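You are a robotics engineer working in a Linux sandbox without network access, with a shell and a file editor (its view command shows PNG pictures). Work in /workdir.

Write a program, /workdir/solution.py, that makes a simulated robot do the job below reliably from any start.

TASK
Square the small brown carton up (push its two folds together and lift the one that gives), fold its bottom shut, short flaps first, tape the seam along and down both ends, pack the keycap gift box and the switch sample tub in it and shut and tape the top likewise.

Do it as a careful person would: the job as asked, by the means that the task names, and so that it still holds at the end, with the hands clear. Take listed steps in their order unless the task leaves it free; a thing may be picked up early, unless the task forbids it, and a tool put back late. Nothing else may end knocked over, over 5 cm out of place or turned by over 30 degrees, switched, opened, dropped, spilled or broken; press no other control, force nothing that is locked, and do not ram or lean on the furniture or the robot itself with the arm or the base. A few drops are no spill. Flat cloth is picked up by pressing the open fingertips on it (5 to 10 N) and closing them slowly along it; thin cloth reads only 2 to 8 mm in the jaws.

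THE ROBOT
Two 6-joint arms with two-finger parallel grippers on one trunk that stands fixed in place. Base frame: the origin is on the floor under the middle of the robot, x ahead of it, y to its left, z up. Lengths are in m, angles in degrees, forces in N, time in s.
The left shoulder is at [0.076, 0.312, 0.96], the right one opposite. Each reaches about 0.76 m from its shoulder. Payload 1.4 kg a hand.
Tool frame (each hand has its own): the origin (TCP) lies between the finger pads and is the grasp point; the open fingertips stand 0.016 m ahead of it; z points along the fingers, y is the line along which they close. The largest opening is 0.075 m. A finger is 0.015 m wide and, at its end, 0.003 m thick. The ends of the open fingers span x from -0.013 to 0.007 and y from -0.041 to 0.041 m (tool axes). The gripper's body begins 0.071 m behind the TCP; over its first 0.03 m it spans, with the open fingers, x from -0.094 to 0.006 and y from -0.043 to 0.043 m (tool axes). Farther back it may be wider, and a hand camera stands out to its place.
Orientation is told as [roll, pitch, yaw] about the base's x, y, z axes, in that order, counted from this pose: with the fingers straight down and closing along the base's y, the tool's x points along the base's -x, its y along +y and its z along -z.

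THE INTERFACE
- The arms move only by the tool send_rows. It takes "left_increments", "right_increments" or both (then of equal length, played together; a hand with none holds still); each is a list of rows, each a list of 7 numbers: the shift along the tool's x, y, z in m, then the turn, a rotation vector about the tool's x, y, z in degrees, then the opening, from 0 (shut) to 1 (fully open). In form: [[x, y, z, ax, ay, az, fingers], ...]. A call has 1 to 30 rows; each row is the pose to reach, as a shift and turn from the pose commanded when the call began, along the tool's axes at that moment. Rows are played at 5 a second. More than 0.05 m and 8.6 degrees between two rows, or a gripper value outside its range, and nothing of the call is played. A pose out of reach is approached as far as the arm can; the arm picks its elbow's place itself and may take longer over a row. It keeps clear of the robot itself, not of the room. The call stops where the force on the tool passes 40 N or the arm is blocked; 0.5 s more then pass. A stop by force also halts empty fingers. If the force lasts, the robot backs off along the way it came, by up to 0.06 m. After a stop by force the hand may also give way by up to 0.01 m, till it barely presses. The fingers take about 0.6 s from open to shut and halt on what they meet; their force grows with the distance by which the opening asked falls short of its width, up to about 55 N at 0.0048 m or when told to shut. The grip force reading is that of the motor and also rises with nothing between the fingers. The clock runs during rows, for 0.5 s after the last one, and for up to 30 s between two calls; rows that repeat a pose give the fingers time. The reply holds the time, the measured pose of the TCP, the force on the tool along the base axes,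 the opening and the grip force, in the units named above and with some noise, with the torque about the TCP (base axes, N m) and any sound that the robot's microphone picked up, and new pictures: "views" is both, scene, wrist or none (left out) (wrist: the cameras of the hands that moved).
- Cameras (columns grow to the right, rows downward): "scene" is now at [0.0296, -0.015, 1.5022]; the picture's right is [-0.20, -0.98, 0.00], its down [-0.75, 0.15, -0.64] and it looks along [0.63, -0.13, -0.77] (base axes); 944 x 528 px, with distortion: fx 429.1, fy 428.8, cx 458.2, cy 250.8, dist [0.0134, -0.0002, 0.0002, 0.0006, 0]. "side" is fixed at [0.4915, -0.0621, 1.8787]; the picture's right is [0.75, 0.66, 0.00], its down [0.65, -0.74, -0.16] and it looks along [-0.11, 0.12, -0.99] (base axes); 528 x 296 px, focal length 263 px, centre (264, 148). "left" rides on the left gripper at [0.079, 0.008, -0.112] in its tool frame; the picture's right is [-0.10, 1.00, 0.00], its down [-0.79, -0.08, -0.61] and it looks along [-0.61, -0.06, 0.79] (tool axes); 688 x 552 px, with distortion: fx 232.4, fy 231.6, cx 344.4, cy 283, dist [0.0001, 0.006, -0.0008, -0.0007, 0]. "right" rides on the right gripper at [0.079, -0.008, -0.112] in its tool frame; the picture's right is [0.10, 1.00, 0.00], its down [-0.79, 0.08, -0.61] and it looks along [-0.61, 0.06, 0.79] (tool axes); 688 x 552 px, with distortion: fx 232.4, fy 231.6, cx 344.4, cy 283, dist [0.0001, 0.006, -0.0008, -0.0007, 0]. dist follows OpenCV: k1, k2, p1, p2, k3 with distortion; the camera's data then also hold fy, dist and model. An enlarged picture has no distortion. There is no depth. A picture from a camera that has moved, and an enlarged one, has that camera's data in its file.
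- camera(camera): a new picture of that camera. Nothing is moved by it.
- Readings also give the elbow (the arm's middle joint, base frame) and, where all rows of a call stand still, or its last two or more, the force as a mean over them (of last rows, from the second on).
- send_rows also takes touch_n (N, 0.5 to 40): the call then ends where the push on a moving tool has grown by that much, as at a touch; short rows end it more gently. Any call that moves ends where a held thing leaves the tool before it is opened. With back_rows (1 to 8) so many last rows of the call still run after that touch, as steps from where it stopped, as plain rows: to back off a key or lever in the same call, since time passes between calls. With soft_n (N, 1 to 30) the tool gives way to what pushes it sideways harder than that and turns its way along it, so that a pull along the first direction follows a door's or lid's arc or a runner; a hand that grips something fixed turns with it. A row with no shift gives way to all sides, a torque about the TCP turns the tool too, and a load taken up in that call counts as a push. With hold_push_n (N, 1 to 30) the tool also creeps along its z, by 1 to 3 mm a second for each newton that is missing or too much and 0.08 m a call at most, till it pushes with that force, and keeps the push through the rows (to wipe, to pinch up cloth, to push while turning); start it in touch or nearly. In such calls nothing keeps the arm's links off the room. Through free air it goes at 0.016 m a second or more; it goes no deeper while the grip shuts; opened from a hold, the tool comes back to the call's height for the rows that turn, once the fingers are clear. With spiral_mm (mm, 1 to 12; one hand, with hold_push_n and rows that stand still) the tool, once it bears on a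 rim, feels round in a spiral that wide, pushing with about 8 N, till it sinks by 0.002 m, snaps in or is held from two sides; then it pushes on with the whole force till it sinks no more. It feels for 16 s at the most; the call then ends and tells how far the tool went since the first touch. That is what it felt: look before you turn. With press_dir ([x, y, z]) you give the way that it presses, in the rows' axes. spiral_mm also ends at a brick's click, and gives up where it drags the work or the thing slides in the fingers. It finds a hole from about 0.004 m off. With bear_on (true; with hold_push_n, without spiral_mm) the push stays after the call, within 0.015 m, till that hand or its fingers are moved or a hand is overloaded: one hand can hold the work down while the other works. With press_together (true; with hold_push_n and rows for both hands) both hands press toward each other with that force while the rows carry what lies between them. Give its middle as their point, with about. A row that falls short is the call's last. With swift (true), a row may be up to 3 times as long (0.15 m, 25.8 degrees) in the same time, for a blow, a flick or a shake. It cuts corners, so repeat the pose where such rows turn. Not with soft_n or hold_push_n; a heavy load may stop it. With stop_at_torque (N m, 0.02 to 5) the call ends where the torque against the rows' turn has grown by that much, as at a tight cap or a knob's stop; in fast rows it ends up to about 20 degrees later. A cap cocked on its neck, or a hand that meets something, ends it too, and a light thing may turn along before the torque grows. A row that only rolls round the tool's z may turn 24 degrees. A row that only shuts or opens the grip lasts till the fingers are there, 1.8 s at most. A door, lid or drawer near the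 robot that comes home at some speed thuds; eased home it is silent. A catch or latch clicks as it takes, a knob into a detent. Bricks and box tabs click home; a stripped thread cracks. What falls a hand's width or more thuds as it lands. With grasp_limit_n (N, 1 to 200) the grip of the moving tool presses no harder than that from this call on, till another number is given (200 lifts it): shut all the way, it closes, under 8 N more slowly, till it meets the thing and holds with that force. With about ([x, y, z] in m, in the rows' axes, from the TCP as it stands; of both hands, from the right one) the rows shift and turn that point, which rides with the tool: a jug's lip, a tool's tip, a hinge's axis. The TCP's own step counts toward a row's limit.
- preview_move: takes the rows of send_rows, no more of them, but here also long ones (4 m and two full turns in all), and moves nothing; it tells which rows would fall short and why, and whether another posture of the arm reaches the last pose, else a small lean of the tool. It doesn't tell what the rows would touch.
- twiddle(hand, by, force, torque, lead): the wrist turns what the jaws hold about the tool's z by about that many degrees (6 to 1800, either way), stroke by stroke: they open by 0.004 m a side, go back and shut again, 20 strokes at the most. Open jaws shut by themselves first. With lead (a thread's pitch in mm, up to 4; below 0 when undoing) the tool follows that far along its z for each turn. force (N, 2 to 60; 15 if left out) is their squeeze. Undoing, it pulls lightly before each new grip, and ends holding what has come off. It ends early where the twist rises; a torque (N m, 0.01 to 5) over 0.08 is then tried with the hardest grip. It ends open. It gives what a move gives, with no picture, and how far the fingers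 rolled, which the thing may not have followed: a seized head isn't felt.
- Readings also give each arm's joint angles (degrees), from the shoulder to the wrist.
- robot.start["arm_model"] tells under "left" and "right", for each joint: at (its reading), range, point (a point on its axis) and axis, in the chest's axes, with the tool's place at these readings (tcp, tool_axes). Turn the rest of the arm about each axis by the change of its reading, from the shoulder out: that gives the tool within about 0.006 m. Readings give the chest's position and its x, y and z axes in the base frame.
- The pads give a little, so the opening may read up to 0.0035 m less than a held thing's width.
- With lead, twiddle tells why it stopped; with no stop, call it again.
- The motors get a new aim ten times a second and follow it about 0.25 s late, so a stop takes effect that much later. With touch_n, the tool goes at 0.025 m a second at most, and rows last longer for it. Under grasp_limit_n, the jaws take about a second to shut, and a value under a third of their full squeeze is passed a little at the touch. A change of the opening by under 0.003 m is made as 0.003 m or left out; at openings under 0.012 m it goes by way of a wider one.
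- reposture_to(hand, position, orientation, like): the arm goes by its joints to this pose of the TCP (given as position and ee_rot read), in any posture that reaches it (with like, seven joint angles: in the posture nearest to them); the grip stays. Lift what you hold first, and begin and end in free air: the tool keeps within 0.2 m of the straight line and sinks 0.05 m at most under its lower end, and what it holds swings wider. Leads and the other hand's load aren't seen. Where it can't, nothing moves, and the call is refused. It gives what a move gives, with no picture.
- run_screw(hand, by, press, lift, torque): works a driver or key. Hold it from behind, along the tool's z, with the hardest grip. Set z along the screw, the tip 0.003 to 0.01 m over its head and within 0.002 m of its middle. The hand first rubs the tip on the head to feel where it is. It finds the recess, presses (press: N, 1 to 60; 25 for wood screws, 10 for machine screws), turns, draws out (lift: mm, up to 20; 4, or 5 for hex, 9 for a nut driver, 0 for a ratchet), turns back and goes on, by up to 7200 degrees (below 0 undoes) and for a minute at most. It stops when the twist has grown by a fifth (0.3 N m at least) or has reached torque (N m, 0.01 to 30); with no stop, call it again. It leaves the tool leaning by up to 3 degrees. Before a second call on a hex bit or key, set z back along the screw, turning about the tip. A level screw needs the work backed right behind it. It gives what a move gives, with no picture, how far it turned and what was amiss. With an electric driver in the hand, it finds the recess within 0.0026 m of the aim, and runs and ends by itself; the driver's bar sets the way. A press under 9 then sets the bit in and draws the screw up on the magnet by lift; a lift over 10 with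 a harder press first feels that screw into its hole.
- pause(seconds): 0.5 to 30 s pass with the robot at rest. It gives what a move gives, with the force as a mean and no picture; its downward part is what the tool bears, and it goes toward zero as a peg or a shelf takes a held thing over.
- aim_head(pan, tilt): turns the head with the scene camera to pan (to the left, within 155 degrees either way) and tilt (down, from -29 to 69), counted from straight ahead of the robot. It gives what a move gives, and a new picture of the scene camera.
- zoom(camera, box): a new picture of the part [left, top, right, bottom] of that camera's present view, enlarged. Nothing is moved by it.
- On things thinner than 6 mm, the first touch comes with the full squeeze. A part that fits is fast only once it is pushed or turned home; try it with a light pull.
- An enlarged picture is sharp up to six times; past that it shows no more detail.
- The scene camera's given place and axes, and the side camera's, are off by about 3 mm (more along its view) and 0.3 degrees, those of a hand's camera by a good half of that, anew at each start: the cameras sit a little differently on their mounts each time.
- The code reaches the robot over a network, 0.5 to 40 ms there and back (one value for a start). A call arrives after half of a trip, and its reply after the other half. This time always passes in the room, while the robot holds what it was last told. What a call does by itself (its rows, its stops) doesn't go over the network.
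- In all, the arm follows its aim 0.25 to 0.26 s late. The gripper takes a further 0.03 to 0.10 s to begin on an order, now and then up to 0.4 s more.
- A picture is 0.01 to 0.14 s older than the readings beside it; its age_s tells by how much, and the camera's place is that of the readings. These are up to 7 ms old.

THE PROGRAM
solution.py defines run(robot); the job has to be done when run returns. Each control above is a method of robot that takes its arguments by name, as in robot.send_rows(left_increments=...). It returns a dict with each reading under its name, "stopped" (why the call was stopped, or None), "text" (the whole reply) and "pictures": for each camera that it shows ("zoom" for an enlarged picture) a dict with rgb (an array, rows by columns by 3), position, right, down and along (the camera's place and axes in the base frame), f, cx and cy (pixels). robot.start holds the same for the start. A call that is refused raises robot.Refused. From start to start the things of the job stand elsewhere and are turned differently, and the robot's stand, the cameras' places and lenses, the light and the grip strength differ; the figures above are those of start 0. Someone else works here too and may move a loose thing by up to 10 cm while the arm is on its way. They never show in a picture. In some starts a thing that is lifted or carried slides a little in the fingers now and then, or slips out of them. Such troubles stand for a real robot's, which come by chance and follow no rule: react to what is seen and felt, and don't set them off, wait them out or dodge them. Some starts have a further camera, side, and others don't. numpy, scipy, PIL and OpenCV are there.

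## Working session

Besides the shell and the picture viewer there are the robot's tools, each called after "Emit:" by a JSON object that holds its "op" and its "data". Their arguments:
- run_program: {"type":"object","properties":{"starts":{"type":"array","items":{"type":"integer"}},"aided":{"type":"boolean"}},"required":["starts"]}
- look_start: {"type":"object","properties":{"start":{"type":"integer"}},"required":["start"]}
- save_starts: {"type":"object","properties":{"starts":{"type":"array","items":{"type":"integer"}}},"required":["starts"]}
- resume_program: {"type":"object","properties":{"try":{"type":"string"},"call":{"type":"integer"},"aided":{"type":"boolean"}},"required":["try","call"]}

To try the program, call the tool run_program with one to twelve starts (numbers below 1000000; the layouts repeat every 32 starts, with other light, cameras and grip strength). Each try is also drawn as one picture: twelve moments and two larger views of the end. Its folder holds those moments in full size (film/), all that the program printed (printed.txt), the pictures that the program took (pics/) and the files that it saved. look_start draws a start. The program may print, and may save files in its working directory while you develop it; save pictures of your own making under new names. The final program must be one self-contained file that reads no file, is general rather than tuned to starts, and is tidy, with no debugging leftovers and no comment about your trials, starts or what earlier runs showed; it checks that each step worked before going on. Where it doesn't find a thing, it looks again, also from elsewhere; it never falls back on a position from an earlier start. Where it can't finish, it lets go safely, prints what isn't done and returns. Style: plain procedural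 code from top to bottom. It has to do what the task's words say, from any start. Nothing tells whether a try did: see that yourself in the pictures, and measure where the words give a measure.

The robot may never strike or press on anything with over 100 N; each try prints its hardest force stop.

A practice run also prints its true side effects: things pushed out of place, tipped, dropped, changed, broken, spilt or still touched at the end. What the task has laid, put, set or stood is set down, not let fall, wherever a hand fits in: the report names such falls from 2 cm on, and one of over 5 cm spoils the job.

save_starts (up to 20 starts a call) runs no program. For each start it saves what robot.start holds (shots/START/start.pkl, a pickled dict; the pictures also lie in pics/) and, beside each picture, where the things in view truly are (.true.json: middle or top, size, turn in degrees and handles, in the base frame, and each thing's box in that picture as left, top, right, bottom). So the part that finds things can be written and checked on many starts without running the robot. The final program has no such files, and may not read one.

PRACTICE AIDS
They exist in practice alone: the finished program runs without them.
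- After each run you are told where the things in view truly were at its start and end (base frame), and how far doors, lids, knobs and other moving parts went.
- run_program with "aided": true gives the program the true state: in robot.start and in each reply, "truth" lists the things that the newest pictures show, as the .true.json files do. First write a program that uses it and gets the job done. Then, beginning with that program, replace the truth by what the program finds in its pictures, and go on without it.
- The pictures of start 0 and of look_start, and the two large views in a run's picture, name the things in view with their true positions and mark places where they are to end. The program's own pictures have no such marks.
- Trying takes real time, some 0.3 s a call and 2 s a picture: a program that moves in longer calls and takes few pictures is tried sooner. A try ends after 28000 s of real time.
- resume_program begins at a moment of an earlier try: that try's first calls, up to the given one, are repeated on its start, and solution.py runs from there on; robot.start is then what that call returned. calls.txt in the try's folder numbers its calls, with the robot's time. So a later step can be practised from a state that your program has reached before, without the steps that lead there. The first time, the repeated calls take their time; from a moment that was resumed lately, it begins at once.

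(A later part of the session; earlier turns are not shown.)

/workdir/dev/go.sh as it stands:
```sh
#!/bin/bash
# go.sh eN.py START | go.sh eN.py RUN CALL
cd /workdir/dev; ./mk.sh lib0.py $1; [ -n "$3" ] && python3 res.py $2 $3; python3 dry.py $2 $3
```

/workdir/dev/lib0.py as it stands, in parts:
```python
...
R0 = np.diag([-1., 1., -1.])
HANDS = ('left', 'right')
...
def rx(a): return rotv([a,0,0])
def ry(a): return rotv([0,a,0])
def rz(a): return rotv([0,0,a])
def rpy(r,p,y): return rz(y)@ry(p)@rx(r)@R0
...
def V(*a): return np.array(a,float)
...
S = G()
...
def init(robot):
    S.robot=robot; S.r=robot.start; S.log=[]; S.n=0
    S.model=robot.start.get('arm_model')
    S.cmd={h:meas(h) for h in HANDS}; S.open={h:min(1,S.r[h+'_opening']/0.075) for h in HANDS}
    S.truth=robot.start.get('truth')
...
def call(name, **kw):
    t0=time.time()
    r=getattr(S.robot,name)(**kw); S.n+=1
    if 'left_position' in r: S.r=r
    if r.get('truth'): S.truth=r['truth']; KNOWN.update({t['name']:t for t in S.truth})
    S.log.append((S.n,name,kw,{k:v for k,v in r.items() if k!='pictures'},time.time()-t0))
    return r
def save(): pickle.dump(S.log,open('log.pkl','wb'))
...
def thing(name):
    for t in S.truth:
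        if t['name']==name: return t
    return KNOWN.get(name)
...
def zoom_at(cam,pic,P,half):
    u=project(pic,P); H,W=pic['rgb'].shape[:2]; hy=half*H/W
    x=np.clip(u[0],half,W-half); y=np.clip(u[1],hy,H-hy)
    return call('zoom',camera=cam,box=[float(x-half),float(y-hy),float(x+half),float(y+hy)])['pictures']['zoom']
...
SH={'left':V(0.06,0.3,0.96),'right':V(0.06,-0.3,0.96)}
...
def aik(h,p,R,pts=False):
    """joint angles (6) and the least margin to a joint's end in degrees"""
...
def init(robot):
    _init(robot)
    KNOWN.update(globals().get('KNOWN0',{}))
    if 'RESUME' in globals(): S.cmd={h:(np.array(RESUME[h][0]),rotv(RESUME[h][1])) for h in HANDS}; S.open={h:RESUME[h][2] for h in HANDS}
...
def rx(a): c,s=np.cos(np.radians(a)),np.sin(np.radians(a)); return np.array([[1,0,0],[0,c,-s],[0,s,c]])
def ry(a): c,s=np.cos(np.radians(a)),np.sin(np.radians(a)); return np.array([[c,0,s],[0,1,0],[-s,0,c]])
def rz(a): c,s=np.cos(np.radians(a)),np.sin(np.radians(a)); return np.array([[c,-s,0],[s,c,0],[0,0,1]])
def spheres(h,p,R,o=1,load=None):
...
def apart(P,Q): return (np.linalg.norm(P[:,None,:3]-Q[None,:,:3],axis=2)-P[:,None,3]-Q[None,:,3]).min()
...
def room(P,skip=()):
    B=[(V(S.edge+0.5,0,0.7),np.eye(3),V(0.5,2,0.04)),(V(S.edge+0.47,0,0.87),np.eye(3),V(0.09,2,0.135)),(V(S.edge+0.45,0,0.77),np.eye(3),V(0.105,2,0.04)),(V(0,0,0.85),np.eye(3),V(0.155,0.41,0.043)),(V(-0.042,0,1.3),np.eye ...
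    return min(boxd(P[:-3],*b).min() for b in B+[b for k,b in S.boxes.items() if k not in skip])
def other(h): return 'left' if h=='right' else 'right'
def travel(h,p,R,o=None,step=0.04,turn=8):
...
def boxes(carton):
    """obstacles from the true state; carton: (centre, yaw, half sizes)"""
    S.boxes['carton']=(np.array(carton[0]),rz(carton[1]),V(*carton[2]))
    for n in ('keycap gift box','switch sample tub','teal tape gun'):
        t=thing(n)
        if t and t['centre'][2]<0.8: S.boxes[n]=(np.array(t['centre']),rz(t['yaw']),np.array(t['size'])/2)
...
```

```bash
cd /workdir/dev; for f in st4.py st5.py st6.py e7.py dry.py res.py off.py mk.sh mont.py crop.py; do echo "#### $f"; cat $f; done; ls /workdir /workdir/runs 2>/dev/null | head -100
```

```text
#### st4.py
def gunspheres():
    L=[(0.142,-0.05,n,0.013) for n in (-0.018,0.018)]+[(0.036+0.03*np.cos(a),0.009+0.03*np.sin(a),0,0.027) for a in np.arange(0,6.2,1.05)]+[(u,-0.0175,0,0.015) for u in (-0.14,-0.1)]
    return [(*(RB.T@(V(*l[:3])-GRIPB)),l[3]) for l in L]
def takegun():
    g=thing('teal tape gun'); Gm=rz(g['yaw']); c=np.array(g['centre']); p=c+Gm@V(-0.07,-0.0175,-0.003); R=Gm@rpy(0,-28,0); piv=c+Gm@ROLL
    T=max(range(20,91,5),key=lambda T:min(10,min(aik('right',piv+rz(T)@Gm@(GRIPB-ROLL)+z*UP,rz(T)@Gm@RB)[1] for z in (0,0.09)))-0.01*T); print('turn',T)
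    travel('right',p+0.06*UP,R,0.6); move('right',p,step=0.02); move('right',o=0,grasp_limit_n=200); show('grip','right')
    play({'right':chain('right',[(piv+rz(a)@(p-piv)+0.003*UP,rz(a)@R) for a in np.linspace(0,T,12)]+[(piv+rz(T)@(p-piv),rz(T)@R)])})
    move('right',o=0.6); p1,R1=S.cmd['right']; G2=rz(T)@Gm; c2=piv-G2@ROLL; p2=c2+G2@GRIPB; R2=G2@RB
    move('right',p1-0.07*R1[:,2]); S.boxes['teal tape gun']=(c2,G2,V(0.155,0.063,0.029)); travel('right',p2+0.07*UP,R2)
    pic=call('aim_head',pan=-25,tilt=52)['pictures']['scene']; gunstat(); print('expected',c2,g['yaw']+T)
    move('right',p2,step=0.015); move('right',o=0); show('gripB','right')
    move('right',p2+0.08*UP,step=0.015); show('lift','right'); S.boxes.pop('teal tape gun'); S.load['right']=gunspheres()
def tapept(c,d,top,s,gap=0.0):
    """roller's middle and the pressing direction after s along the way: 0 at the top of the first end"""
    r=0.012+gap; q=0.012*np.pi/2; L=0.227; A=V(*c[:2],top)-L/2*d; B=A+L*d
    a=np.clip(s/q,0,1)*90+np.clip((s-q-L)/q,0,1)*90; n=np.cos(np.radians(a))*d-np.sin(np.radians(a))*UP
    return A+min(s,0)*UP+np.clip(s-q,0,L)*d-max(s-2*q-L,0)*UP-r*n,n
def roll(c,d,top,s,psi,F,gap=0.0):
    r,n=tapept(c,d,top,s,gap); return gunload(r,gunframe(d,psi),F*n)
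def trueroller():
    g=thing('teal tape gun'); c=np.array(g['centre']); h=unit(np.array(g['handles'][0])-c); n=(meas('right')[1]@RB.T)[:,2]; n=unit(n-h*(h@n))
    a=np.degrees(np.arctan2(-0.0167,-0.0933)); u=rotv(-a*n)@h; return c+0.142*u-0.05*np.cross(n,u),u
def tshow2(tag,c,d,top,cam='scene'):
    pic=call('camera',camera=cam)['pictures'][cam]
    if 'Fake' in str(type(S.robot)): return pic,V(0,0,0)
    r,u=trueroller(); side=np.cross(UP,d); f=lambda p:f'{p@d*1000:.0f},{p@side*1000:.0f},{p[2]*1000:.0f}'; o=V(*c[:2],top); F=np.array(S.r['right_wrist_force']); FL=np.array(S.r['left_wrist_force'])
    print(f"[{S.n}] {tag}: roller {f(r-o)} read {f(rollerof()-o)} psi {np.degrees(np.arctan2(-u@d,-u[2])):.0f} F {f(F/1000)} moved {f(upright()[0]-c)}")
    return pic,r-rollerof()
def sidehold(c,yaw,top,style,up=0.0,N=0.0):
    s,lean,side=style; Y=rz(yaw); z=unit(-UP-np.tan(np.radians(lean))*Y[:,0]-np.tan(np.radians(side))*Y[:,1]); R=frame(z,np.cross(z,Y[:,0]))
    if R[:,0]@Y[:,1]<0: R=R@rz(180)
    return tipload('left',V(*c[:2],top+up)+0.058*Y[:,0]+s*Y[:,1],R,-N*UP,0)
#### st5.py
def calib():
    global RB,GRIPB
    if DRY(): return
    r,u=trueroller(); p,R=meas('right'); n=(R@RB.T)[:,2]; n=unit(n-u*(u@n)); Gm=np.column_stack([u,np.cross(n,u),n])
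    RB=Gm.T@R; GRIPB=Gm.T@(p-r)+ROLLER; print('calib',GRIPB,logr(RB@(rpy(0,-GB,0)@rz(180)).T))
def seam(c,yaw,zc):
    d=az(yaw+90); top=zc+0.003; o=V(*c[:2],top); Q=np.column_stack([d,np.cross(UP,d),UP]); b=np.zeros(3); X=0.1255
    def go(x,z,psi,fx=0,fz=0,tries=1,tol=0.005):
        free=V(fx==0,1,fz==0)
        for i in range(tries):
            r=play({'right':chain('right',[gunload(o+Q@(V(x,0,z)+b),gunframe(d,psi),Q@V(fx,0,fz))],0.006,3)})
            if r['stopped'] or 'leant' in r['text']: raise RuntimeError('stop')
            e=(V(x,0,z)-Q.T@(rollerof()-o))*free; b[:]=np.clip(b+0.6*e,-0.03,0.03)*np.where(free,1,0.5)
            tshow2(f'{x} {z} {psi} {fx} {fz} b={(b*1000).round()}',c,d,top)
            if abs(e).max()<tol: break
    go(-X-0.02,-0.055,-10,tries=3); look(); calib(); go(-X-0.012,-0.055,-10,tries=2)
    go(-X,-0.055,-10,5); go(-X,-0.02,-10,5); go(-X,-0.012,-8,1.2)
    go(-X,0.014,-5,0.6,tries=4); go(-0.10,0.012,-3,0,-0.7,tries=3,tol=0.008); go(-0.085,0.012,-3,0,-6)
    go(-0.04,0.012,-3,0,-6); go(0,0.012,-3,0,-6)
    play({'left':chain('left',[holder(c,yaw,zc,0.07,0.012,0,o=0.5),holder(c,yaw,zc,0.10,0.03,0,o=0.3)],0.01)})
    st=(0.07,58,45); travel('left',*sidehold(c,yaw,top,st,0.025)); move('left',*sidehold(c,yaw,top,st,0,14),step=0.008)
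    go(0.04,0.012,15,0,-6); go(0.07,0.012,35,0,-6); go(0.095,0.012,50,0,-6); go(0.105,0.012,52,0,-1.2)
    go(X+0.003,0.010,52,0,-0.6,tries=4); go(X,-0.015,52,-0.7,tries=3,tol=0.008); go(X,-0.025,52,-6); go(X,-0.055,52,-6,tries=2)
    for psi in (42,35,28):
        go(X,-0.06,psi,-5)
        if 'snap' in S.log[-2][3]['text']: break
    go(X+0.02,-0.06,psi); go(X+0.03,-0.06,45); move('right',S.cmd['right'][0]+0.1*UP+0.02*d)
    play({'left':chain('left',[sidehold(c,yaw,top,st,0.05)],0.01)})
    travel('right',*gunload(V(0.45,-0.42,0.85),gunframe(az(120),10))); travel('left',V(0.25,0.42,1.02),rpy(0,-15,0))
    pic=look('done'); zoom_at('scene',pic,o,90)
#### st6.py
def pin(h,P,yaw,style,gap=0.0,F=0.0,W=0.0):
    """shut fingertips on an end wall, at the axis through P"""
    sg=-1 if h=='left' else 1; Y=rz(yaw); inw=Y@V(0,sg,0); tip=P-(0.1135+gap)*inw; lean,swing,turn=style
    z=Y@ry(-swing)@rx(sg*lean)@-UP; R=frame(z,Y@V(-1,0,0))@rz(turn)
    return tipload(h,tip-(0.007 if R[:,0]@inw>0 else -0.007)*R[:,0],R,F*inw+W*UP,0)
def slide(c0,y0,c1,y1,top,N=4):
    def on(h,k,up=0,N=0):
        sg=1 if h=='left' else -1; Y=rz(y0+(y1-y0)*k); tip=V(*(c0+(c1-c0)*k)[:2],top+up)+Y@V(-0.04*(h=='right')+0.04*(h=='left'),sg*0.08,0)
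        out=unit((tip-SH[h])*V(1,1,0)); R=leaned(h,tip,frame(-UP+0.3*out+0.3*Y@V(0,-sg,0),-out),14)
        return tipload(h,tip-0.005*R[:,0],R,-N*UP,0)
    for h in HANDS: travel(h,*on(h,0,0.03))
    play({h:chain(h,[on(h,0,0,N)],0.006) for h in HANDS}); look('on'); [show('on',h) for h in HANDS]
    print('apart',min(apart(*[spheres(h,*on(h,k)) for h in HANDS]) for k in (0,0.5,1)))
    for K in np.array_split(np.linspace(0,1,25)[1:],2): play({h:[on(h,k,0,N) for k in K] for h in HANDS}); look('slid'); [show('on',h) for h in HANDS]
    play({h:chain(h,[on(h,1,0.01),on(h,1,0.04)],0.01) for h in HANDS}); look('off')
def tipover(c,yaw,p=0.055,deep=0.08,F=6):
    P0=V(*c[:2],TABLE+0.179-deep)-p*az(yaw); y1=10; R=np.hypot(0.078+p,0.179-deep)
    P2=V(S.edge+0.13,-0.03,TABLE+R+0.02); P3=V(S.edge+0.17,-0.03,TABLE+0.078+p)
    st={'left':(45,15,-30),'right':(42,30,70)}
    pl=lambda f,step=0.03,**k:play({h:chain(h,f(h),step) for h in HANDS},**k)
    for h in HANDS: travel(h,*pin(h,P0+0.02*UP,yaw,st[h],0.04))
    pl(lambda h:[pin(h,P0,yaw,st[h],0.012)],0.02); look('near'); g=0.0
    for i in range(5):
        pl(lambda h:[pin(h,P0,yaw,st[h],g,F=F)],0.005)
        e=np.mean([(meas(h)[0]-pin(h,P0,yaw,st[h],g)[0])@az(yaw+(90 if h=='left' else -90)) for h in HANDS]); g+=e; print('gap',g,e); [show('held',h) for h in HANDS]
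        if e>-0.002: break
    look('held'); [look('',h) for h in HANDS]; H=lambda h,P,y:pin(h,P,y,st[h],g,F=F,W=0.45)
    def line2(Pa,ya,Pb,yb,n):
        play({h:[H(h,Pa+(Pb-Pa)*k,ya+(yb-ya)*k) for k in np.linspace(0,1,n+1)[1:]] for h in HANDS}); look(f'{Pb.round(3)}')
    for a,b in ((0,0.4),(0.4,0.6),(0.6,0.8),(0.8,1)): line2(P0+(P2-P0)*a,yaw+(y1-yaw)*a,P0+(P2-P0)*b,yaw+(y1-yaw)*b,8)
    call('pause',seconds=2); look('wait'); [show('up',h) for h in HANDS]; [look('',h) for h in HANDS]
    line2(P2,y1,P3,y1,12); [show('down',h) for h in HANDS]
    pl(lambda h:[pin(h,P3,y1,st[h],0.012)],0.006); pl(lambda h:[pin(h,P3+0.03*UP,y1,st[h],0.05)]); look('free')
def parkgun(c2,yaw):
    G2=rz(yaw); p2=c2+G2@V(-0.045,-0.0175,0.0); R2=G2@rpy(0,-GB,0)@rz(180); S.boxes.pop('teal tape gun',0)
    L=lambda dz:(*loaded('right',p2+dz*UP,R2,[(GUNW*UP*(dz>0),c2+G2@GUNC)]),0)
    travel('right',*L(0.08)); move('right',*L(0.012),step=0.015); move('right',*L(0),step=0.004); show('down','right')
    move('right',o=0.6); move('right',p2-0.08*R2[:,2]); S.load['right']=None; S.boxes['teal tape gun']=(c2,G2,V(0.155,0.063,0.029)); look(); gunstat()
#### e7.py
def run(robot):
    init(robot)
    try:
        look(); t=thing('small brown carton'); y0=t['yaw']+90; K0=np.array(t['centre'])-0.052*az(y0)
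        boxes((K0+0.015*az(y0)-0.077*UP,y0,(0.09,0.113,0.079)))
        travel('right',V(0.25,-0.42,1.02),rpy(0,-15,0))
        c=V(S.edge+0.115,-0.02,TABLE); standup(K0,y0,c,10,0.1035,14)
        t=thing('small brown carton'); print(t); yaw=10
        if not DRY():
            c=(np.array(thing('small brown carton left wall')['centre'])+thing('small brown carton right wall')['centre'])/2; c[2]=TABLE; yaw=(t['yaw']+180)%180-90
        boxes((c+0.09*UP,yaw,(0.085,0.115,0.09))); print(c,yaw)
        Y=rz(yaw); c=V(*c[:2],0.8395); st=((34,32,17),(0,0,0),0); H={'left':c+0.1118*Y[:,1],'right':c-0.1118*Y[:,1]}; inw={'left':-Y[:,1],'right':Y[:,1]}
        on=lambda h,a,**k:onfold(h,H[h],inw[h],st,a,np.interp(a,[30,90],(0.055,0.05)),**k)
        for h in HANDS: travel(h,*onfold(h,H[h],inw[h],st,0,0.10,0.035))
        play({h:chain(h,[onfold(h,H[h],inw[h],st,0,0.06,0.025)],0.02) for h in HANDS})
        sweep=lambda a,b:play({h:chain(h,[on(h,x,F=np.interp(x,[0,10,150],[0,1.5,4])*(b>a)) for x in np.linspace(a,b,int(abs(b-a)/6))]) for h in HANDS})
        sweep(-12,130); look('top'); sweep(130,50); look('rest')
        for i in range(4): sweep(50,130); sweep(130,50)
        look('4 cycles')
        for T in (10,30,30):
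            sweep(50,130); call('pause',seconds=T); look('top'); sweep(130,55); look(f'rest {T}')
    finally:
        save()
#### dry.py
"""Kinematic dry run of solution.py: dry.py START  or  dry.py RUN CALL (state from that run's log)"""
import sys,runpy,json,copy,io,contextlib
from off import *
class Refused(Exception): pass
class Fake:
    Refused=Refused
    def __init__(s,st): s.start=st; s.r=dict(st); s.n=0; s.pose={h:(np.array(st[h+'_position']),rpy(*st[h+'_ee_rot'])) for h in HANDS}; s.t=0; s.trace=[]
    def rep(s):
        s.n+=1; r=dict(s.r); r['text']='t: 0'; r['t']=round(s.t,1)
        for h in HANDS:
            r[h+'_position']=list(s.pose[h][0]); r[h+'_ee_rot']=list(to_rpy(s.pose[h][1])); q=aik(h,*s.pose[h])[0]; r[h+'_joint angles']=list(np.insert(q,2,0))
        r['pictures']=dict(s.start['pictures']); r['pictures']['zoom']=r['pictures']['scene']; return r
    def send_rows(s,**k):
        for h in HANDS:
            rows=k.get(h+'_increments')
            if rows is None: continue
            assert 1<=len(rows)<=30
            p,R=s.pose[h]; a=np.zeros(3); A=np.eye(3); f=3 if k.get('swift') else 1
            for w in rows:
                b=np.array(w[:3]); B=rotv(w[3:6])
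                if np.linalg.norm(b-a)>0.05*f or np.linalg.norm(logr(B@A.T))>8.6*f: raise Refused('step too long')
                a,A=b,B; s.trace.append((h,p+R@a,R@A,w[6]))
            s.pose[h]=(p+R@a,R@A); s.r[h+'_opening']=w[6]*0.075; n=len(rows)
        s.t+=n*0.2+0.5
        return s.rep()
    def reposture_to(s,hand,position,orientation,**k): s.pose[hand]=(np.array(position),rpy(*orientation)); return s.rep()
    def __getattr__(s,n): return lambda **k: s.rep()
if len(sys.argv)==2:
    n=sys.argv[1]; st=pickle.load(open(f'/workdir/shots/{n}/start.pkl','rb')); T={}
    for f in glob.glob(f'/workdir/shots/{n}/pics/*.true.json'):
        for t in json.load(open(f))['things']: T[t['name']]=t
    st['truth']=list(T.values())
else:
    from res import state
    st,cmd=state(sys.argv[1],int(sys.argv[2]))
os.chdir('/workdir/tmp'); f=Fake(st); buf=io.StringIO()
try:
    with contextlib.redirect_stdout(buf): runpy.run_path('/workdir/solution.py')['run'](f)
    print('dry ok',f.n,'calls',round(f.t),'s; margins',{h:round(min([aik(*t[:3])[1] for t in f.trace if t[0]==h] or [99])) for h in HANDS})
except Exception as e:
    import traceback; print('\n'.join(buf.getvalue().split('\n')[-4:])); print(''.join(l for l in traceback.format_exc().splitlines(True) if 'solution' in l),repr(e)); sys.exit(1)
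#### res.py
"""res.py RUN CALL: append the commanded state at that call to solution.py (follows resumed runs back)"""
import sys
from off import *
def fulllog(run):
    d=rundir(run); L=pickle.load(open(d+'/log.pkl','rb')); src=open(d+'/solution.py').read()
    import re; m=re.search(r'^#FROM (\S+) (\d+)',src,re.M)
    if m: L=fulllog(m.group(1))[:int(m.group(2))]+L
    return L
def state(run,call):
    s=int(rundir(run).split('start')[-1]); st=pickle.load(open(f'/workdir/shots/{s%32}/start.pkl','rb'))
    cmd={h:[np.array(st[h+'_position']),rpy(*st[h+'_ee_rot']),1] for h in HANDS}
    for f in glob.glob(f'/workdir/shots/{s%32}/pics/*.true.json'): KNOWN.update({t['name']:t for t in json.load(open(f))['things']})
    for n,name,kw,r,dt in fulllog(run)[:call]:
        KNOWN.update({t['name']:t for t in r.get('truth') or []})
        st.update(r)
        if name!='send_rows': continue
        for h in HANDS:
            w=kw.get(h+'_increments')
            if not w: continue
            p,R,o=cmd[h]; cmd[h]=[p+R@w[-1][:3],R@rotv(w[-1][3:6]),w[-1][6]]
            if r['stopped'] or h+' hand out of reach' in r['text']: cmd[h][:2]=np.array(r[h+'_position']),rpy(*r[h+'_ee_rot'])
    return st,cmd
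if __name__=='__main__':
    st,cmd=state(sys.argv[1],int(sys.argv[2]))
    open('/workdir/solution.py','a').write(f"\n#FROM {sys.argv[1]} {sys.argv[2]}\nRESUME={ {h:(c[0].tolist(),logr(c[1]).tolist(),c[2]) for h,c in cmd.items()} }\nKNOWN0={ {k:v for k,v in KNOWN.items() if 'shirt' not in k} }\n")
#### off.py
from lib0 import *
st=pickle.load(open('/workdir/shots/0/start.pkl','rb')); M=st['arm_model']
import glob,os
def rundir(n):
    d=sorted(glob.glob('/workdir/runs/*'),key=lambda s:int(os.path.basename(s).split('_')[0]))
    if n=='last': return d[-1]
    n=str(n).split('_'); return [x for x in d if int(os.path.basename(x).split('_')[0])==int(n[0]) and (len(n)==1 or x.endswith('start'+n[1]))][0]
def pic(n,name): return loadpic(rundir(n)+'/pics/'+name)
def rect(p,o,a,b,ra,rb,res=0.0005,grid=0.02):
    A=np.arange(ra[0],ra[1],res); B=np.arange(rb[1],rb[0],-res)
    P=np.array(o)+A[None,:,None]*np.array(a)+B[:,None,None]*np.array(b)
    u=project(p,P).astype(np.float32)
    im=cv2.remap(p['rgb'],u[...,0],u[...,1],cv2.INTER_LINEAR)
    if grid:
        ov=im.copy()
        for x in np.arange(np.ceil(ra[0]/grid)*grid,ra[1],grid):
            c=int((x-ra[0])/res); cv2.line(ov,(c,0),(c,len(B)),(255,255,255),1); cv2.putText(im,f'{x*1000:.0f}',(c+2,10),0,0.35,(255,255,0)); cv2.putText(ov,f'{x*1000:.0f}',(c+2,10),0,0.35,(255,255,0))
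        for y in np.arange(np.ceil(rb[0]/grid)*grid,rb[1],grid):
            c=int((rb[1]-y)/res); cv2.line(ov,(0,c),(len(A),c),(255,255,255),1); cv2.putText(im,f'{y*1000:.0f}',(0,c-2),0,0.35,(255,255,0)); cv2.putText(ov,f'{y*1000:.0f}',(0,c-2),0,0.35,(255,255,0))
        im=cv2.addWeighted(im,0.75,ov,0.25,0)
    return im
def out(im): cv2.imwrite('/workdir/tmp/m.jpg',im[:,:,::-1],[1,90])
#### mk.sh
#!/bin/bash
# usage: mk.sh file1 file2 ... -> solution.py
cd /workdir/dev; cat "$@" > ../solution.py; python3 -m py_compile ../solution.py
#### mont.py
import sys,glob,os
from PIL import Image, ImageDraw
# usage: mont.py run|last cols width pattern...
run=sys.argv[1]
d=sorted(glob.glob('/workdir/runs/*'),key=lambda s:int(os.path.basename(s).split('_')[0]))
n=run.split('_'); d=d[-1] if run=='last' else [x for x in d if int(os.path.basename(x).split('_')[0])==int(n[0]) and (len(n)==1 or x.endswith('start'+n[1]))][0]
cols=int(sys.argv[2]); w=int(sys.argv[3]); fs=[]
for p in sys.argv[4:]:
    fs+=sorted(glob.glob(d+'/'+(p if '/' in p else 'pics/'+p+'*.png')))
ims=[Image.open(f).convert('RGB') for f in fs]
ims=[i.resize((w,int(i.height*w/i.width)),Image.LANCZOS) for i in ims]
rows=[ims[i:i+cols] for i in range(0,len(ims),cols)]
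W=Image.new('RGB',(w*cols,sum(max(i.height for i in r) for r in rows))); y=0; k=0
for r in rows:
    for j,i in enumerate(r):
        D=ImageDraw.Draw(i); D.rectangle([0,0,90,12],fill=(0,0,0)); D.text((2,0),os.path.basename(fs[k])[:-4],fill=(255,255,0)); k+=1
        W.paste(i,(j*w,y))
    y+=max(i.height for i in r)
W.save('/workdir/tmp/m.jpg',quality=88); print(d,len(fs),W.size)
#### crop.py
"""crop.py RUN cols x0 y0 x1 y1 scale names..."""
import sys
from off import *
d=rundir(sys.argv[1]); cols=int(sys.argv[2]); x0,y0,x1,y1=map(int,sys.argv[3:7]); k=float(sys.argv[7]); ims=[]
for n in sys.argv[8:]:
    for f in sorted(glob.glob(f'{d}/pics/{n}*.png')):
        im=cv2.resize(cv2.imread(f)[y0:y1,x0:x1],None,fx=k,fy=k,interpolation=cv2.INTER_CUBIC); cv2.putText(im,os.path.basename(f)[:-4],(2,12),0,0.45,(0,255,255)); ims.append(im)
while len(ims)%cols: ims.append(0*ims[0])
cv2.imwrite('/workdir/tmp/m.jpg',np.vstack([np.hstack(ims[i:i+cols]) for i in range(0,len(ims),cols)]),[1,90])
/workdir:
__pycache__
dev
pics
runs
shots
solution.py
start0
tmp

/workdir/runs:
003_start0
004_start0
005_start3
006_start3
007_start3
008_start3
009_start3
010_start8
011_start8
012_start8
013_start8
014_start8
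015_start3
016_start3
017_start3
018_start3
019_start3
020_start3
020_start8
021_start3
022_start3
023_start3
024_start3
025_start3
026_start3
027_start3
028_start3
029_start3
030_start3
031_start3
032_start3
033_start3
034_start3
035_start18
035_start27
036_start18
037_start18
038_start18
039_start18
040_start18
041_start18
042_start18
043_start18
044_start18
045_start18
046_start18
047_start18
048_start18
049_start18
050_start18
051_start18
052_start18
053_start18
054_start18
055_start18
056_start18
057_start18
058_start18
```

View /workdir/start0/pics/000_scene.png

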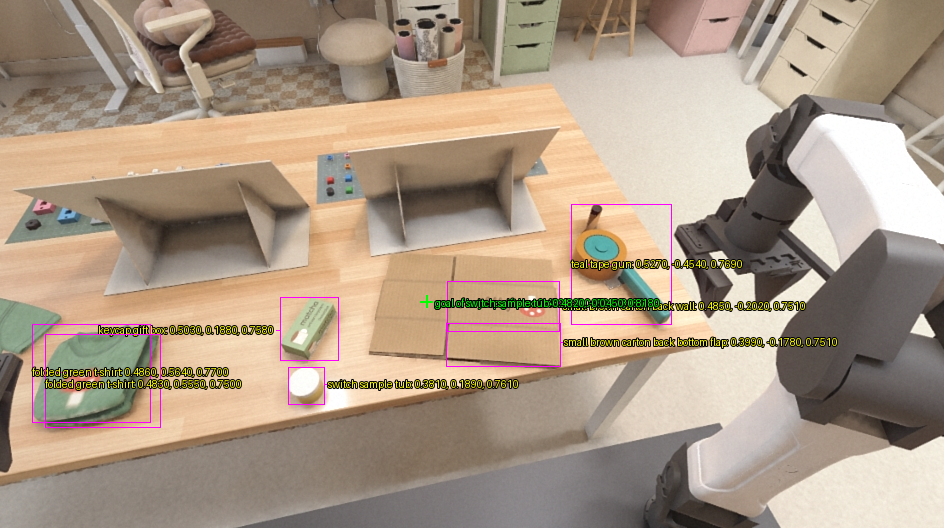

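View /workdir/start0/pics/000_right.png

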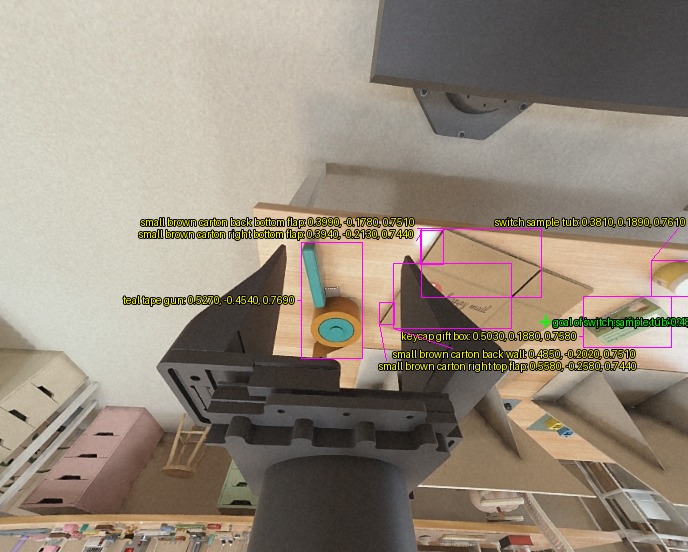

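```bash
cd /workdir; ls shots/18 shots/18/pics; python3 -c "
import json
d=json.load(open('shots/18/pics/000_scene.true.json'))
print(d.keys())
for t in d['things']: print(t)
"; cat shots/18/pics/000_scene.json; cat shots/18/pics/000_left.json; nproc; free -g
```

```text
shots/18:
pics
start.pkl

shots/18/pics:
000_left.json
000_left.png
000_left.true.json
000_right.json
000_right.png
000_right.true.json
000_scene.json
000_scene.png
000_scene.true.json
000_side.json
000_side.png
000_side.true.json
dict_keys(['time_s', 'things'])
{'name': 'small brown carton', 'centre': [0.476, -0.118, 0.742], 'size': [0.22, 0.101, 0.004], 'yaw': -89.0, 'tilt': 0, 'foot_top_z': [0.74, 0.743]}
{'name': 'keycap gift box', 'centre': [0.51, 0.196, 0.758], 'size': [0.11, 0.052, 0.036], 'yaw': -162.0, 'tilt': 0, 'foot_top_z': [0.74, 0.776], 'box': [462, 195, 484, 237]}
{'name': 'small brown carton inside', 'top': [0.431, -0.119, 0.818], 'size': [0.208, 0.138], 'yaw': -89.0}
{'name': 'switch sample tub', 'centre': [0.338, 0.175, 0.761], 'size': [0.053, 0.053, 0.042], 'yaw': 173.0, 'tilt': 0, 'foot_top_z': [0.74, 0.782], 'box': [444, 258, 467, 284]}
{'name': 'small brown carton front bottom flap', 'centre': [0.387, -0.119, 0.742], 'handles': [[0.357, -0.084, 0.742]], 'moves': 'turns', 'axis': [-0.01, 1.0, 0.0], 'pivot': [0.425, -0.119, 0.742], 'now': 0.0, 'shut_open': [90.0, 0.0], 'box': [530, 287, 623, 333]}
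{'name': 'small brown carton left bottom flap', 'centre': [0.39, -0.084, 0.748], 'handles': [[0.361, -0.109, 0.749]], 'moves': 'turns', 'axis': [0.01, -1.0, 0.03], 'pivot': [0.429, -0.084, 0.748], 'now': 0.0, 'shut_open': [90.0, 0.0], 'box': [530, 270, 599, 319]}
{'name': 'small brown carton back bottom flap', 'centre': [0.389, -0.269, 0.751], 'handles': [[0.36, -0.305, 0.751]], 'moves': 'turns', 'axis': [0.01, -1.0, 0.0], 'pivot': [0.427, -0.269, 0.751], 'now': 0.0, 'shut_open': [90.0, 0.0], 'box': [595, 292, 698, 359]}
{'name': 'small brown carton left wall', 'centre': [0.475, -0.083, 0.748], 'moves': 'turns', 'axis': [-1.0, -0.01, 0.0], 'pivot': [0.476, -0.158, 0.749], 'now': 2.0, 'shut_open': [90.0, 0.0], 'box': [537, 240, 606, 290]}
{'name': 'small brown carton back wall', 'centre': [0.478, -0.268, 0.751], 'moves': 'turns', 'axis': [-1.0, -0.01, 0.0], 'pivot': [0.479, -0.378, 0.749], 'now': 178.0, 'shut_open': [90.0, 0.0], 'box': [599, 257, 702, 327]}
{'name': 'small brown carton left top flap', 'centre': [0.56, -0.082, 0.748], 'handles': [[0.59, -0.081, 0.748]], 'moves': 'turns', 'axis': [-0.01, 1.0, -0.03], 'pivot': [0.522, -0.082, 0.748], 'now': 0.0, 'shut_open': [90.0, 0.0], 'box': [549, 218, 611, 258]}
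{'name': 'small brown carton front top flap', 'centre': [0.565, -0.117, 0.742], 'handles': [[0.594, -0.116, 0.742]], 'moves': 'turns', 'axis': [0.01, -1.0, 0.0], 'pivot': [0.526, -0.117, 0.742], 'now': 0.0, 'shut_open': [90.0, 0.0], 'box': [552, 218, 612, 258]}
{'name': 'small brown carton back top flap', 'centre': [0.567, -0.267, 0.751], 'handles': [[0.596, -0.266, 0.751]], 'moves': 'turns', 'axis': [-0.01, 1.0, 0.0], 'pivot': [0.529, -0.267, 0.751], 'now': 0.0, 'shut_open': [90.0, 0.0], 'box': [608, 233, 701, 287]}
{'name': 'folded green t-shirt', 'centre': [0.436, 0.514, 0.77], 'size': [0.163, 0.178, 0.02], 'yaw': -89.0, 'tilt': 0, 'foot_top_z': [0.76, 0.78], 'box': [319, 169, 392, 226]}
{'name': 'folded green t-shirt', 'centre': [0.433, 0.505, 0.75], 'size': [0.163, 0.178, 0.02], 'yaw': -91.0, 'tilt': 0, 'foot_top_z': [0.738, 0.762], 'box': [322, 190, 394, 234]}
{'name': 'macro pad leaflet', 'centre': [0.721, -0.2, 0.873], 'size': [0.42, 0.193, 0.265], 'yaw': 90.0, 'tilt': 0, 'foot_top_z': [0.74, 1.005], 'box': [551, 119, 719, 262]}
{'name': 'teal tape gun', 'centre': [0.554, -0.506, 0.769], 'size': [0.307, 0.125, 0.058], 'yaw': 3.0, 'tilt': 0, 'foot_top_z': [0.74, 0.798], 'handles': [[0.462, -0.528, 0.769]], 'box': [729, 251, 799, 367]}
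{"position": [0.0148, 0.0258, 1.489], "right": [0.3894, -0.9211, 0.0], "down": [-0.8017, -0.339, -0.4924], "along": [0.4535, 0.1917, -0.8704], "f": 334.8, "cx": 458.2, "cy": 250.8, "fy": 334.5, "dist": [0.0134, -0.0002, 0.0002, 0.0006, 0], "model": "radial", "age_s": 0.056}{"position": [0.1886, 0.4627, 1.1367], "right": [0.094, 0.9956, 0.0083], "down": [0.7864, -0.0794, 0.6126], "along": [0.6104, -0.051, -0.7904], "f": 232.4, "cx": 344.4, "cy": 283.0, "fy": 231.6, "dist": [0.0001, 0.006, -0.0008, -0.0007, 0], "model": "radial", "age_s": 0.042}2
               total        used        free      shared  buff/cache   available
Mem:               3           0           3           0           0           3
Swap:              0           0           0
```

```bash
cd /workdir/dev; cat > e10.py <<'E'
def run(robot):
    init(robot)
    try:
        t=thing('small brown carton'); Y=rz(t['yaw']+90); cc=V(*t['centre'][:2],0.748)+Y@V(0,-0.075,0)
        l=[x for x in S.truth if 'leaflet' in x['name']]; S.edge=min((0.23,0.28,0.33),key=lambda e:abs(e+0.441-l[0]['centre'][0])) if l else 0.23
        print('edge',S.edge); boxes((cc,t['yaw']+90,(0.13,0.19,0.01)))
        corners=np.array([cc+Y@V(a*0.125,b*0.185,0) for a in (-1,0,1) for b in (-1,-0.5,0,0.5,1)])
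        park={'left':(V(0.2,0.5,1.02),rpy(0,-10,20)),'right':(V(0.2,-0.52,1.02),rpy(0,-10,-20))}
        for h in HANDS: travel(h,*park[h])
        pic=call('aim_head',pan=float(np.degrees(np.arctan2(cc[1],cc[0]))),tilt=58)['pictures']['scene']; zoom_at('scene',pic,cc,pic['f']*0.42)
        rng=np.random.default_rng(1)
        for h in HANDS:
            sg=1 if h=='left' else -1; C=[]
            while len(C)<60:
                p=V(rng.uniform(0.25,0.5),cc[1]+rng.uniform(-0.25,0.25),rng.uniform(0.80,1.0)); a=np.degrees(np.arctan2(*(p-SH[h])[1::-1]))
                R=rz(a)@ry(-rng.uniform(-10,45))@rx(rng.uniform(-45,45))@R0@rz(rng.uniform(-100,100)); q,m=aik(h,p,R)
                if m<8 or room(spheres(h,p,R))<0.04 or apart(spheres(h,p,R),spheres(other(h),*park[other(h)]))<0.06: continue
                X=(corners-p)@R-V(0.079,0.008*sg,-0.112); z=X@V(-0.61,-0.06*sg,0.79); u=X@V(-0.1*sg,1,0)/z*232+344; v=X@V(-0.79,-0.08*sg,-0.61)/z*232+283
                ok=(z>0.05)&(u>5)&(u<683)&(v>5)&(v<545)&~((v>250)&(abs(u-344)<np.interp(v,[250,350],[80,190])))
                if ok.sum()>=10: C.append((q,p,R))
            ch=[C[0]]
            while len(ch)<14: ch.append(max(C,key=lambda c:min(np.linalg.norm((c[0]-d[0])*V(2,1.5,1.5,1,1,0.6)) for d in ch)))
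            cur=aik(h,*S.cmd[h])[0]
            while ch:
                i=min(range(len(ch)),key=lambda i:abs(ch[i][0]-cur).max()); cur,p,R=ch.pop(i)
                travel(h,p,R,1); call('camera',camera=h)
            travel(h,*park[h])
    finally:
        save()
E
for s in 3 18 7; do ./go.sh "e10.py" $s; done
```

```text
dry ok 62 calls 75 s; margins {'left': 8, 'right': 9}
dry ok 62 calls 74 s; margins {'left': 5, 'right': 9}
dry ok 62 calls 74 s; margins {'left': 6, 'right': 11}
```

Emit:
{"op": "run_program", "data": {"starts": [3,18,7], "aided": true}}

```text
start 3: the program ran to its end; ended at 79 s after 62 calls; force stops 0; side effects: none; picture: runs/059_start3/film.png
truly, at the start (base frame, m): small brown carton middle [0.407, -0.033, 0.742], turned -95.0 degrees; keycap gift box middle [0.382, 0.204, 0.758], turned -169.0 degrees; small brown carton inside top [0.363, -0.029, 0.818], turned -95.0 degrees; switch sample tub middle [0.513, 0.301, 0.761], turned 41.0 degrees; folded green t-shirt middle [0.386, 0.564, 0.77], turned -89.0 degrees; folded green t-shirt middle [0.383, 0.555, 0.75], turned -91.0 degrees; teal tape gun middle [0.473, -0.458, 0.769], turned -2.0 degrees; small brown carton right bottom flap middle [0.306, -0.21, 0.744], turned to -0.0 degrees (shut 90.0, open 0.0); small brown carton right wall middle [0.391, -0.218, 0.744], turned to 2.0 degrees (shut 90.0, open 0.0); small brown carton back bottom flap middle [0.306, -0.175, 0.751], turned to 0.0 degrees (shut 90.0, open 0.0); small brown carton back wall middle [0.394, -0.183, 0.751], turned to 178.0 degrees (shut 90.0, open 0.0); small brown carton back top flap middle [0.483, -0.19, 0.751], turned to 0.0 degrees (shut 90.0, open 0.0)
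truly, at the end (base frame, m): small brown carton middle [0.407, -0.033, 0.742], turned -95.0 degrees; keycap gift box middle [0.382, 0.204, 0.758], turned -169.0 degrees; small brown carton inside top [0.363, -0.029, 0.818], turned -95.0 degrees; switch sample tub middle [0.513, 0.301, 0.761], turned 41.0 degrees; folded green t-shirt middle [0.386, 0.564, 0.77], turned -89.0 degrees; folded green t-shirt middle [0.383, 0.555, 0.75], turned -91.0 degrees; teal tape gun middle [0.473, -0.458, 0.769], turned -2.0 degrees; small brown carton right bottom flap middle [0.306, -0.21, 0.744], turned to -0.0 degrees (shut 90.0, open 0.0)
truly, parts that move: small brown carton right bottom flap turns from 90 (shut) to 0 (open) degrees: -0 at the start, -0 to -0 on the way, -0 at the end; small brown carton right wall turns from 90 (shut) to 0 (open) degrees: 2 at the start, 2 to 2 on the way, 2 at the end; small brown carton back bottom flap turns from 90 (shut) to 0 (open) degrees: 0 at the start, 0 to 0 on the way, 0 at the end; small brown carton back wall turns from 90 (shut) to 0 (open) degrees: 178 at the start, 178 to 178 on the way, 178 at the end; small brown carton back top flap turns from 90 (shut) to 0 (open) degrees: 0 at the start, 0 to 0 on the way, 0 at the end; small brown carton left bottom flap turns from 90 (shut) to 0 (open) degrees: 0 at the start, 0 to 0 on the way, 0 at the end; small brown carton left wall turns from 90 (shut) to 0 (open) degrees: 2 at the start, 2 to 2 on the way, 2 at the end; small brown carton front bottom flap turns from 90 (shut) to 0 (open) degrees: 0 at the start, 0 to 0 on the way, 0 at the end
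edge 0.23

start 18: the program ran to its end; ended at 80 s after 62 calls; force stops 0; side effects: none; picture: runs/059_start18/film.png
truly, at the start (base frame, m): small brown carton middle [0.476, -0.118, 0.742], turned -89.0 degrees; keycap gift box middle [0.51, 0.196, 0.758], turned -162.0 degrees; small brown carton inside top [0.431, -0.119, 0.818], turned -89.0 degrees; switch sample tub middle [0.338, 0.175, 0.761], turned 173.0 degrees; small brown carton front bottom flap middle [0.387, -0.119, 0.742], turned to 0.0 degrees (shut 90.0, open 0.0); small brown carton left bottom flap middle [0.39, -0.084, 0.748], turned to 0.0 degrees (shut 90.0, open 0.0); small brown carton back bottom flap middle [0.389, -0.269, 0.751], turned to 0.0 degrees (shut 90.0, open 0.0); small brown carton left wall middle [0.475, -0.083, 0.748], turned to 2.0 degrees (shut 90.0, open 0.0); small brown carton back wall middle [0.478, -0.268, 0.751], turned to 178.0 degrees (shut 90.0, open 0.0); small brown carton left top flap middle [0.56, -0.082, 0.748], turned to 0.0 degrees (shut 90.0, open 0.0); small brown carton front top flap middle [0.565, -0.117, 0.742], turned to 0.0 degrees (shut 90.0, open 0.0); small brown carton back top flap middle [0.567, -0.267, 0.751], turned to 0.0 degrees (shut 90.0, open 0.0); folded green t-shirt middle [0.436, 0.514, 0.77], turned -89.0 degrees; folded green t-shirt middle [0.433, 0.505, 0.75], turned -91.0 degrees; macro pad leaflet middle [0.721, -0.2, 0.873], turned 90.0 degrees; teal tape gun middle [0.554, -0.506, 0.769], turned 3.0 degrees
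truly, at the end (base frame, m): small brown carton middle [0.476, -0.118, 0.742], turned -89.0 degrees; keycap gift box middle [0.51, 0.196, 0.758], turned -162.0 degrees; small brown carton inside top [0.431, -0.119, 0.818], turned -89.0 degrees; switch sample tub middle [0.338, 0.175, 0.761], turned 173.0 degrees; folded green t-shirt middle [0.436, 0.514, 0.77], turned -89.0 degrees; folded green t-shirt middle [0.433, 0.505, 0.75], turned -91.0 degrees; small brown carton right bottom flap middle [0.393, -0.304, 0.744], turned to -0.0 degrees (shut 90.0, open 0.0); small brown carton back bottom flap middle [0.389, -0.269, 0.751], turned to 0.0 degrees (shut 90.0, open 0.0); teal tape gun middle [0.554, -0.506, 0.769], turned 3.0 degrees
truly, parts that move: small brown carton front bottom flap turns from 90 (shut) to 0 (open) degrees: 0 at the start, 0 to 0 on the way, 0 at the end; small brown carton left bottom flap turns from 90 (shut) to 0 (open) degrees: 0 at the start, 0 to 0 on the way, 0 at the end; small brown carton back bottom flap turns from 90 (shut) to 0 (open) degrees: 0 at the start, 0 to 0 on the way, 0 at the end; small brown carton left wall turns from 90 (shut) to 0 (open) degrees: 2 at the start, 2 to 2 on the way, 2 at the end; small brown carton back wall turns from 90 (shut) to 0 (open) degrees: 178 at the start, 178 to 178 on the way, 178 at the end; small brown carton left top flap turns from 90 (shut) to 0 (open) degrees: 0 at the start, 0 to 0 on the way, 0 at the end; small brown carton front top flap turns from 90 (shut) to 0 (open) degrees: 0 at the start, 0 to 0 on the way, 0 at the end; small brown carton back top flap turns from 90 (shut) to 0 (open) degrees: 0 at the start, 0 to 0 on the way, 0 at the end
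edge 0.28

start 7: the program ran to its end; ended at 78 s after 62 calls; force stops 0; side effects: none; picture: runs/059_start7/film.png
truly, at the start (base frame, m): small brown carton middle [0.534, -0.09, 0.742], turned -104.0 degrees; keycap gift box middle [0.633, 0.107, 0.758], turned 120.0 degrees; small brown carton inside top [0.491, -0.079, 0.818], turned -104.0 degrees; switch sample tub middle [0.523, 0.134, 0.761], turned -35.0 degrees; small brown carton right bottom flap middle [0.406, -0.248, 0.744], turned to -0.0 degrees (shut 90.0, open 0.0); folded green t-shirt middle [0.536, 0.514, 0.77], turned -89.0 degrees; small brown carton back bottom flap middle [0.411, -0.213, 0.751], turned to 0.0 degrees (shut 90.0, open 0.0); folded green t-shirt middle [0.533, 0.505, 0.75], turned -91.0 degrees; small brown carton back wall middle [0.497, -0.235, 0.751], turned to 178.0 degrees (shut 90.0, open 0.0); teal tape gun middle [0.649, -0.515, 0.769], turned 4.0 degrees; small brown carton right top flap middle [0.571, -0.29, 0.744], turned to -0.0 degrees (shut 90.0, open 0.0); small brown carton back top flap middle [0.583, -0.257, 0.751], turned to 0.0 degrees (shut 90.0, open 0.0)
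truly, at the end (base frame, m): small brown carton middle [0.534, -0.09, 0.742], turned -104.0 degrees; keycap gift box middle [0.633, 0.107, 0.758], turned 120.0 degrees; small brown carton inside top [0.491, -0.079, 0.818], turned -104.0 degrees; switch sample tub middle [0.523, 0.134, 0.761], turned -35.0 degrees; folded green t-shirt middle [0.536, 0.514, 0.77], turned -89.0 degrees; folded green t-shirt middle [0.533, 0.505, 0.75], turned -91.0 degrees; small brown carton right bottom flap middle [0.406, -0.248, 0.744], turned to -0.0 degrees (shut 90.0, open 0.0); small brown carton back bottom flap middle [0.411, -0.213, 0.751], turned to 0.0 degrees (shut 90.0, open 0.0)
truly, parts that move: small brown carton right bottom flap turns from 90 (shut) to 0 (open) degrees: -0 at the start, -0 to -0 on the way, -0 at the end; small brown carton back bottom flap turns from 90 (shut) to 0 (open) degrees: 0 at the start, 0 to 0 on the way, 0 at the end; small brown carton back wall turns from 90 (shut) to 0 (open) degrees: 178 at the start, 178 to 178 on the way, 178 at the end; small brown carton right top flap turns from 90 (shut) to 0 (open) degrees: -0 at the start, -0 to -0 on the way, -0 at the end; small brown carton back top flap turns from 90 (shut) to 0 (open) degrees: 0 at the start, 0 to 0 on the way, 0 at the end; small brown carton left bottom flap turns from 90 (shut) to 0 (open) degrees: 0 at the start, 0 to 0 on the way, 0 at the end; small brown carton front bottom flap turns from 90 (shut) to 0 (open) degrees: 0 at the start, 0 to 0 on the way, 0 at the end; small brown carton left wall turns from 90 (shut) to 0 (open) degrees: 2 at the start, 2 to 2 on the way, 2 at the end
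edge 0.23
```

```bash
cd /workdir/dev; ls ../runs/059_start18/pics | grep png | tr '\n' ' '; python3 mont.py 59_18 5 380 '00[3-9]_left' '01[0-3]_left' '01[7-9]_right' '02[0-1]_right'
```

```text
000_left.png 000_right.png 000_scene.png 000_side.png 003_scene.png 004_zoom.png 006_left.png 009_left.png 011_left.png 013_left.png 016_left.png 018_left.png 020_left.png 023_left.png 025_left.png 028_left.png 030_left.png 032_left.png 035_left.png 037_left.png 041_right.png 043_right.png 046_right.png 048_right.png 050_right.png 053_right.png 055_right.png 057_right.png 060_right.png 062_right.png 065_right.png 067_right.png 069_right.png 072_right.png /workdir/runs/059_start18 4 (1900, 304)
```

View /workdir/tmp/m.jpg

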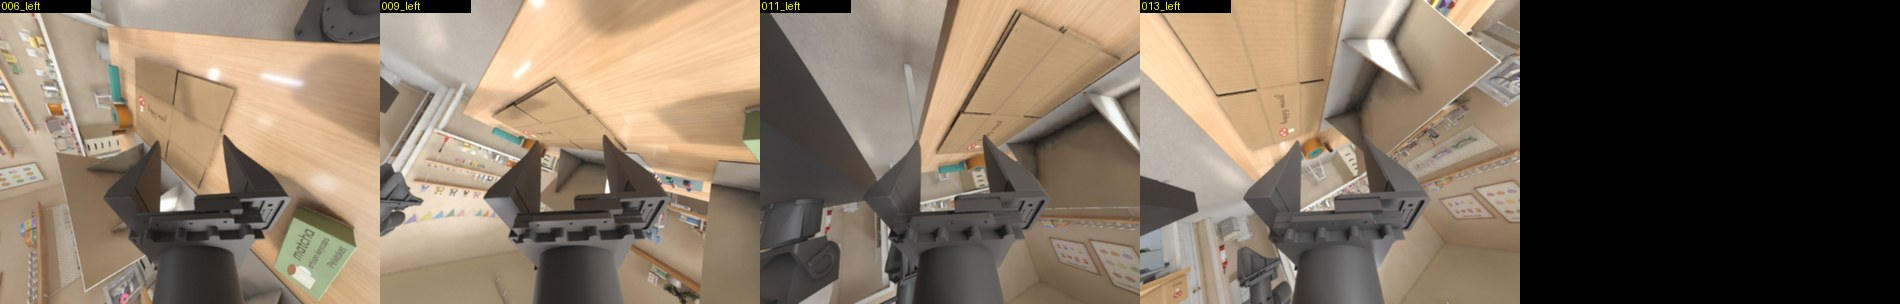

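View /workdir/runs/059_start18/pics/004_zoom.png

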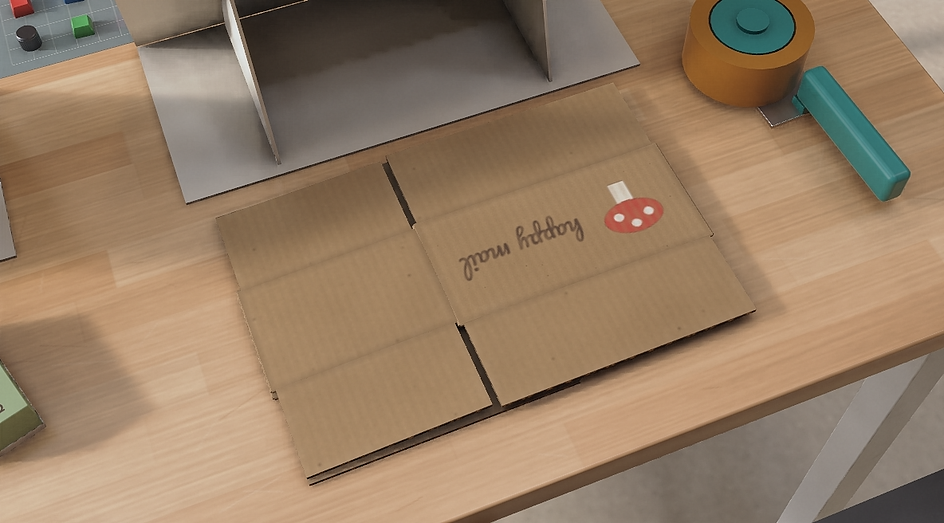

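```bash
cd /workdir/runs/059_start18; cat pics/004_zoom.json; echo; head -c 600 calls.txt; python3 -c "
import cv2; print(cv2.__version__, cv2.imread('pics/004_zoom.png').shape)
import scipy; print(scipy.__version__)"
```

```text
{"position": [0.0179, -0.0257, 1.4919], "right": [-0.3729, -0.9279, 0.0], "down": [-0.7866, 0.3162, -0.5303], "along": [0.492, -0.1978, -0.8478], "f": 1113.4, "cx": 492.3, "cy": 286.3, "age_s": 0.053}
1 1.2 s send_rows
2 4.1 s send_rows
3 5.7 s aim_head
4 5.8 s zoom
5 10.0 s send_rows
6 10.0 s camera
7 12.4 s send_rows
8 12.4 s camera
9 14.2 s send_rows
10 14.2 s camera
11 16.1 s send_rows
12 16.1 s camera
13 18.5 s send_rows
14 18.5 s camera
15 20.0 s send_rows
16 20.0 s camera
17 22.2 s send_rows
18 22.2 s camera
19 24.2 s send_rows
20 24.2 s camera
21 27.0 s send_rows
22 27.0 s camera
23 31.2 s send_rows
24 31.2 s camera
25 32.6 s send_rows
26 32.6 s camera
27 35.0 s send_rows
28 35.0 s camera
29 36.6 s send_rows
30 36.6 s camera
31 38.2 s send_rows
32 38.2 s camera
33 42.6 s send_rows
34.12.0 (523, 944, 3)
1.16.1
```

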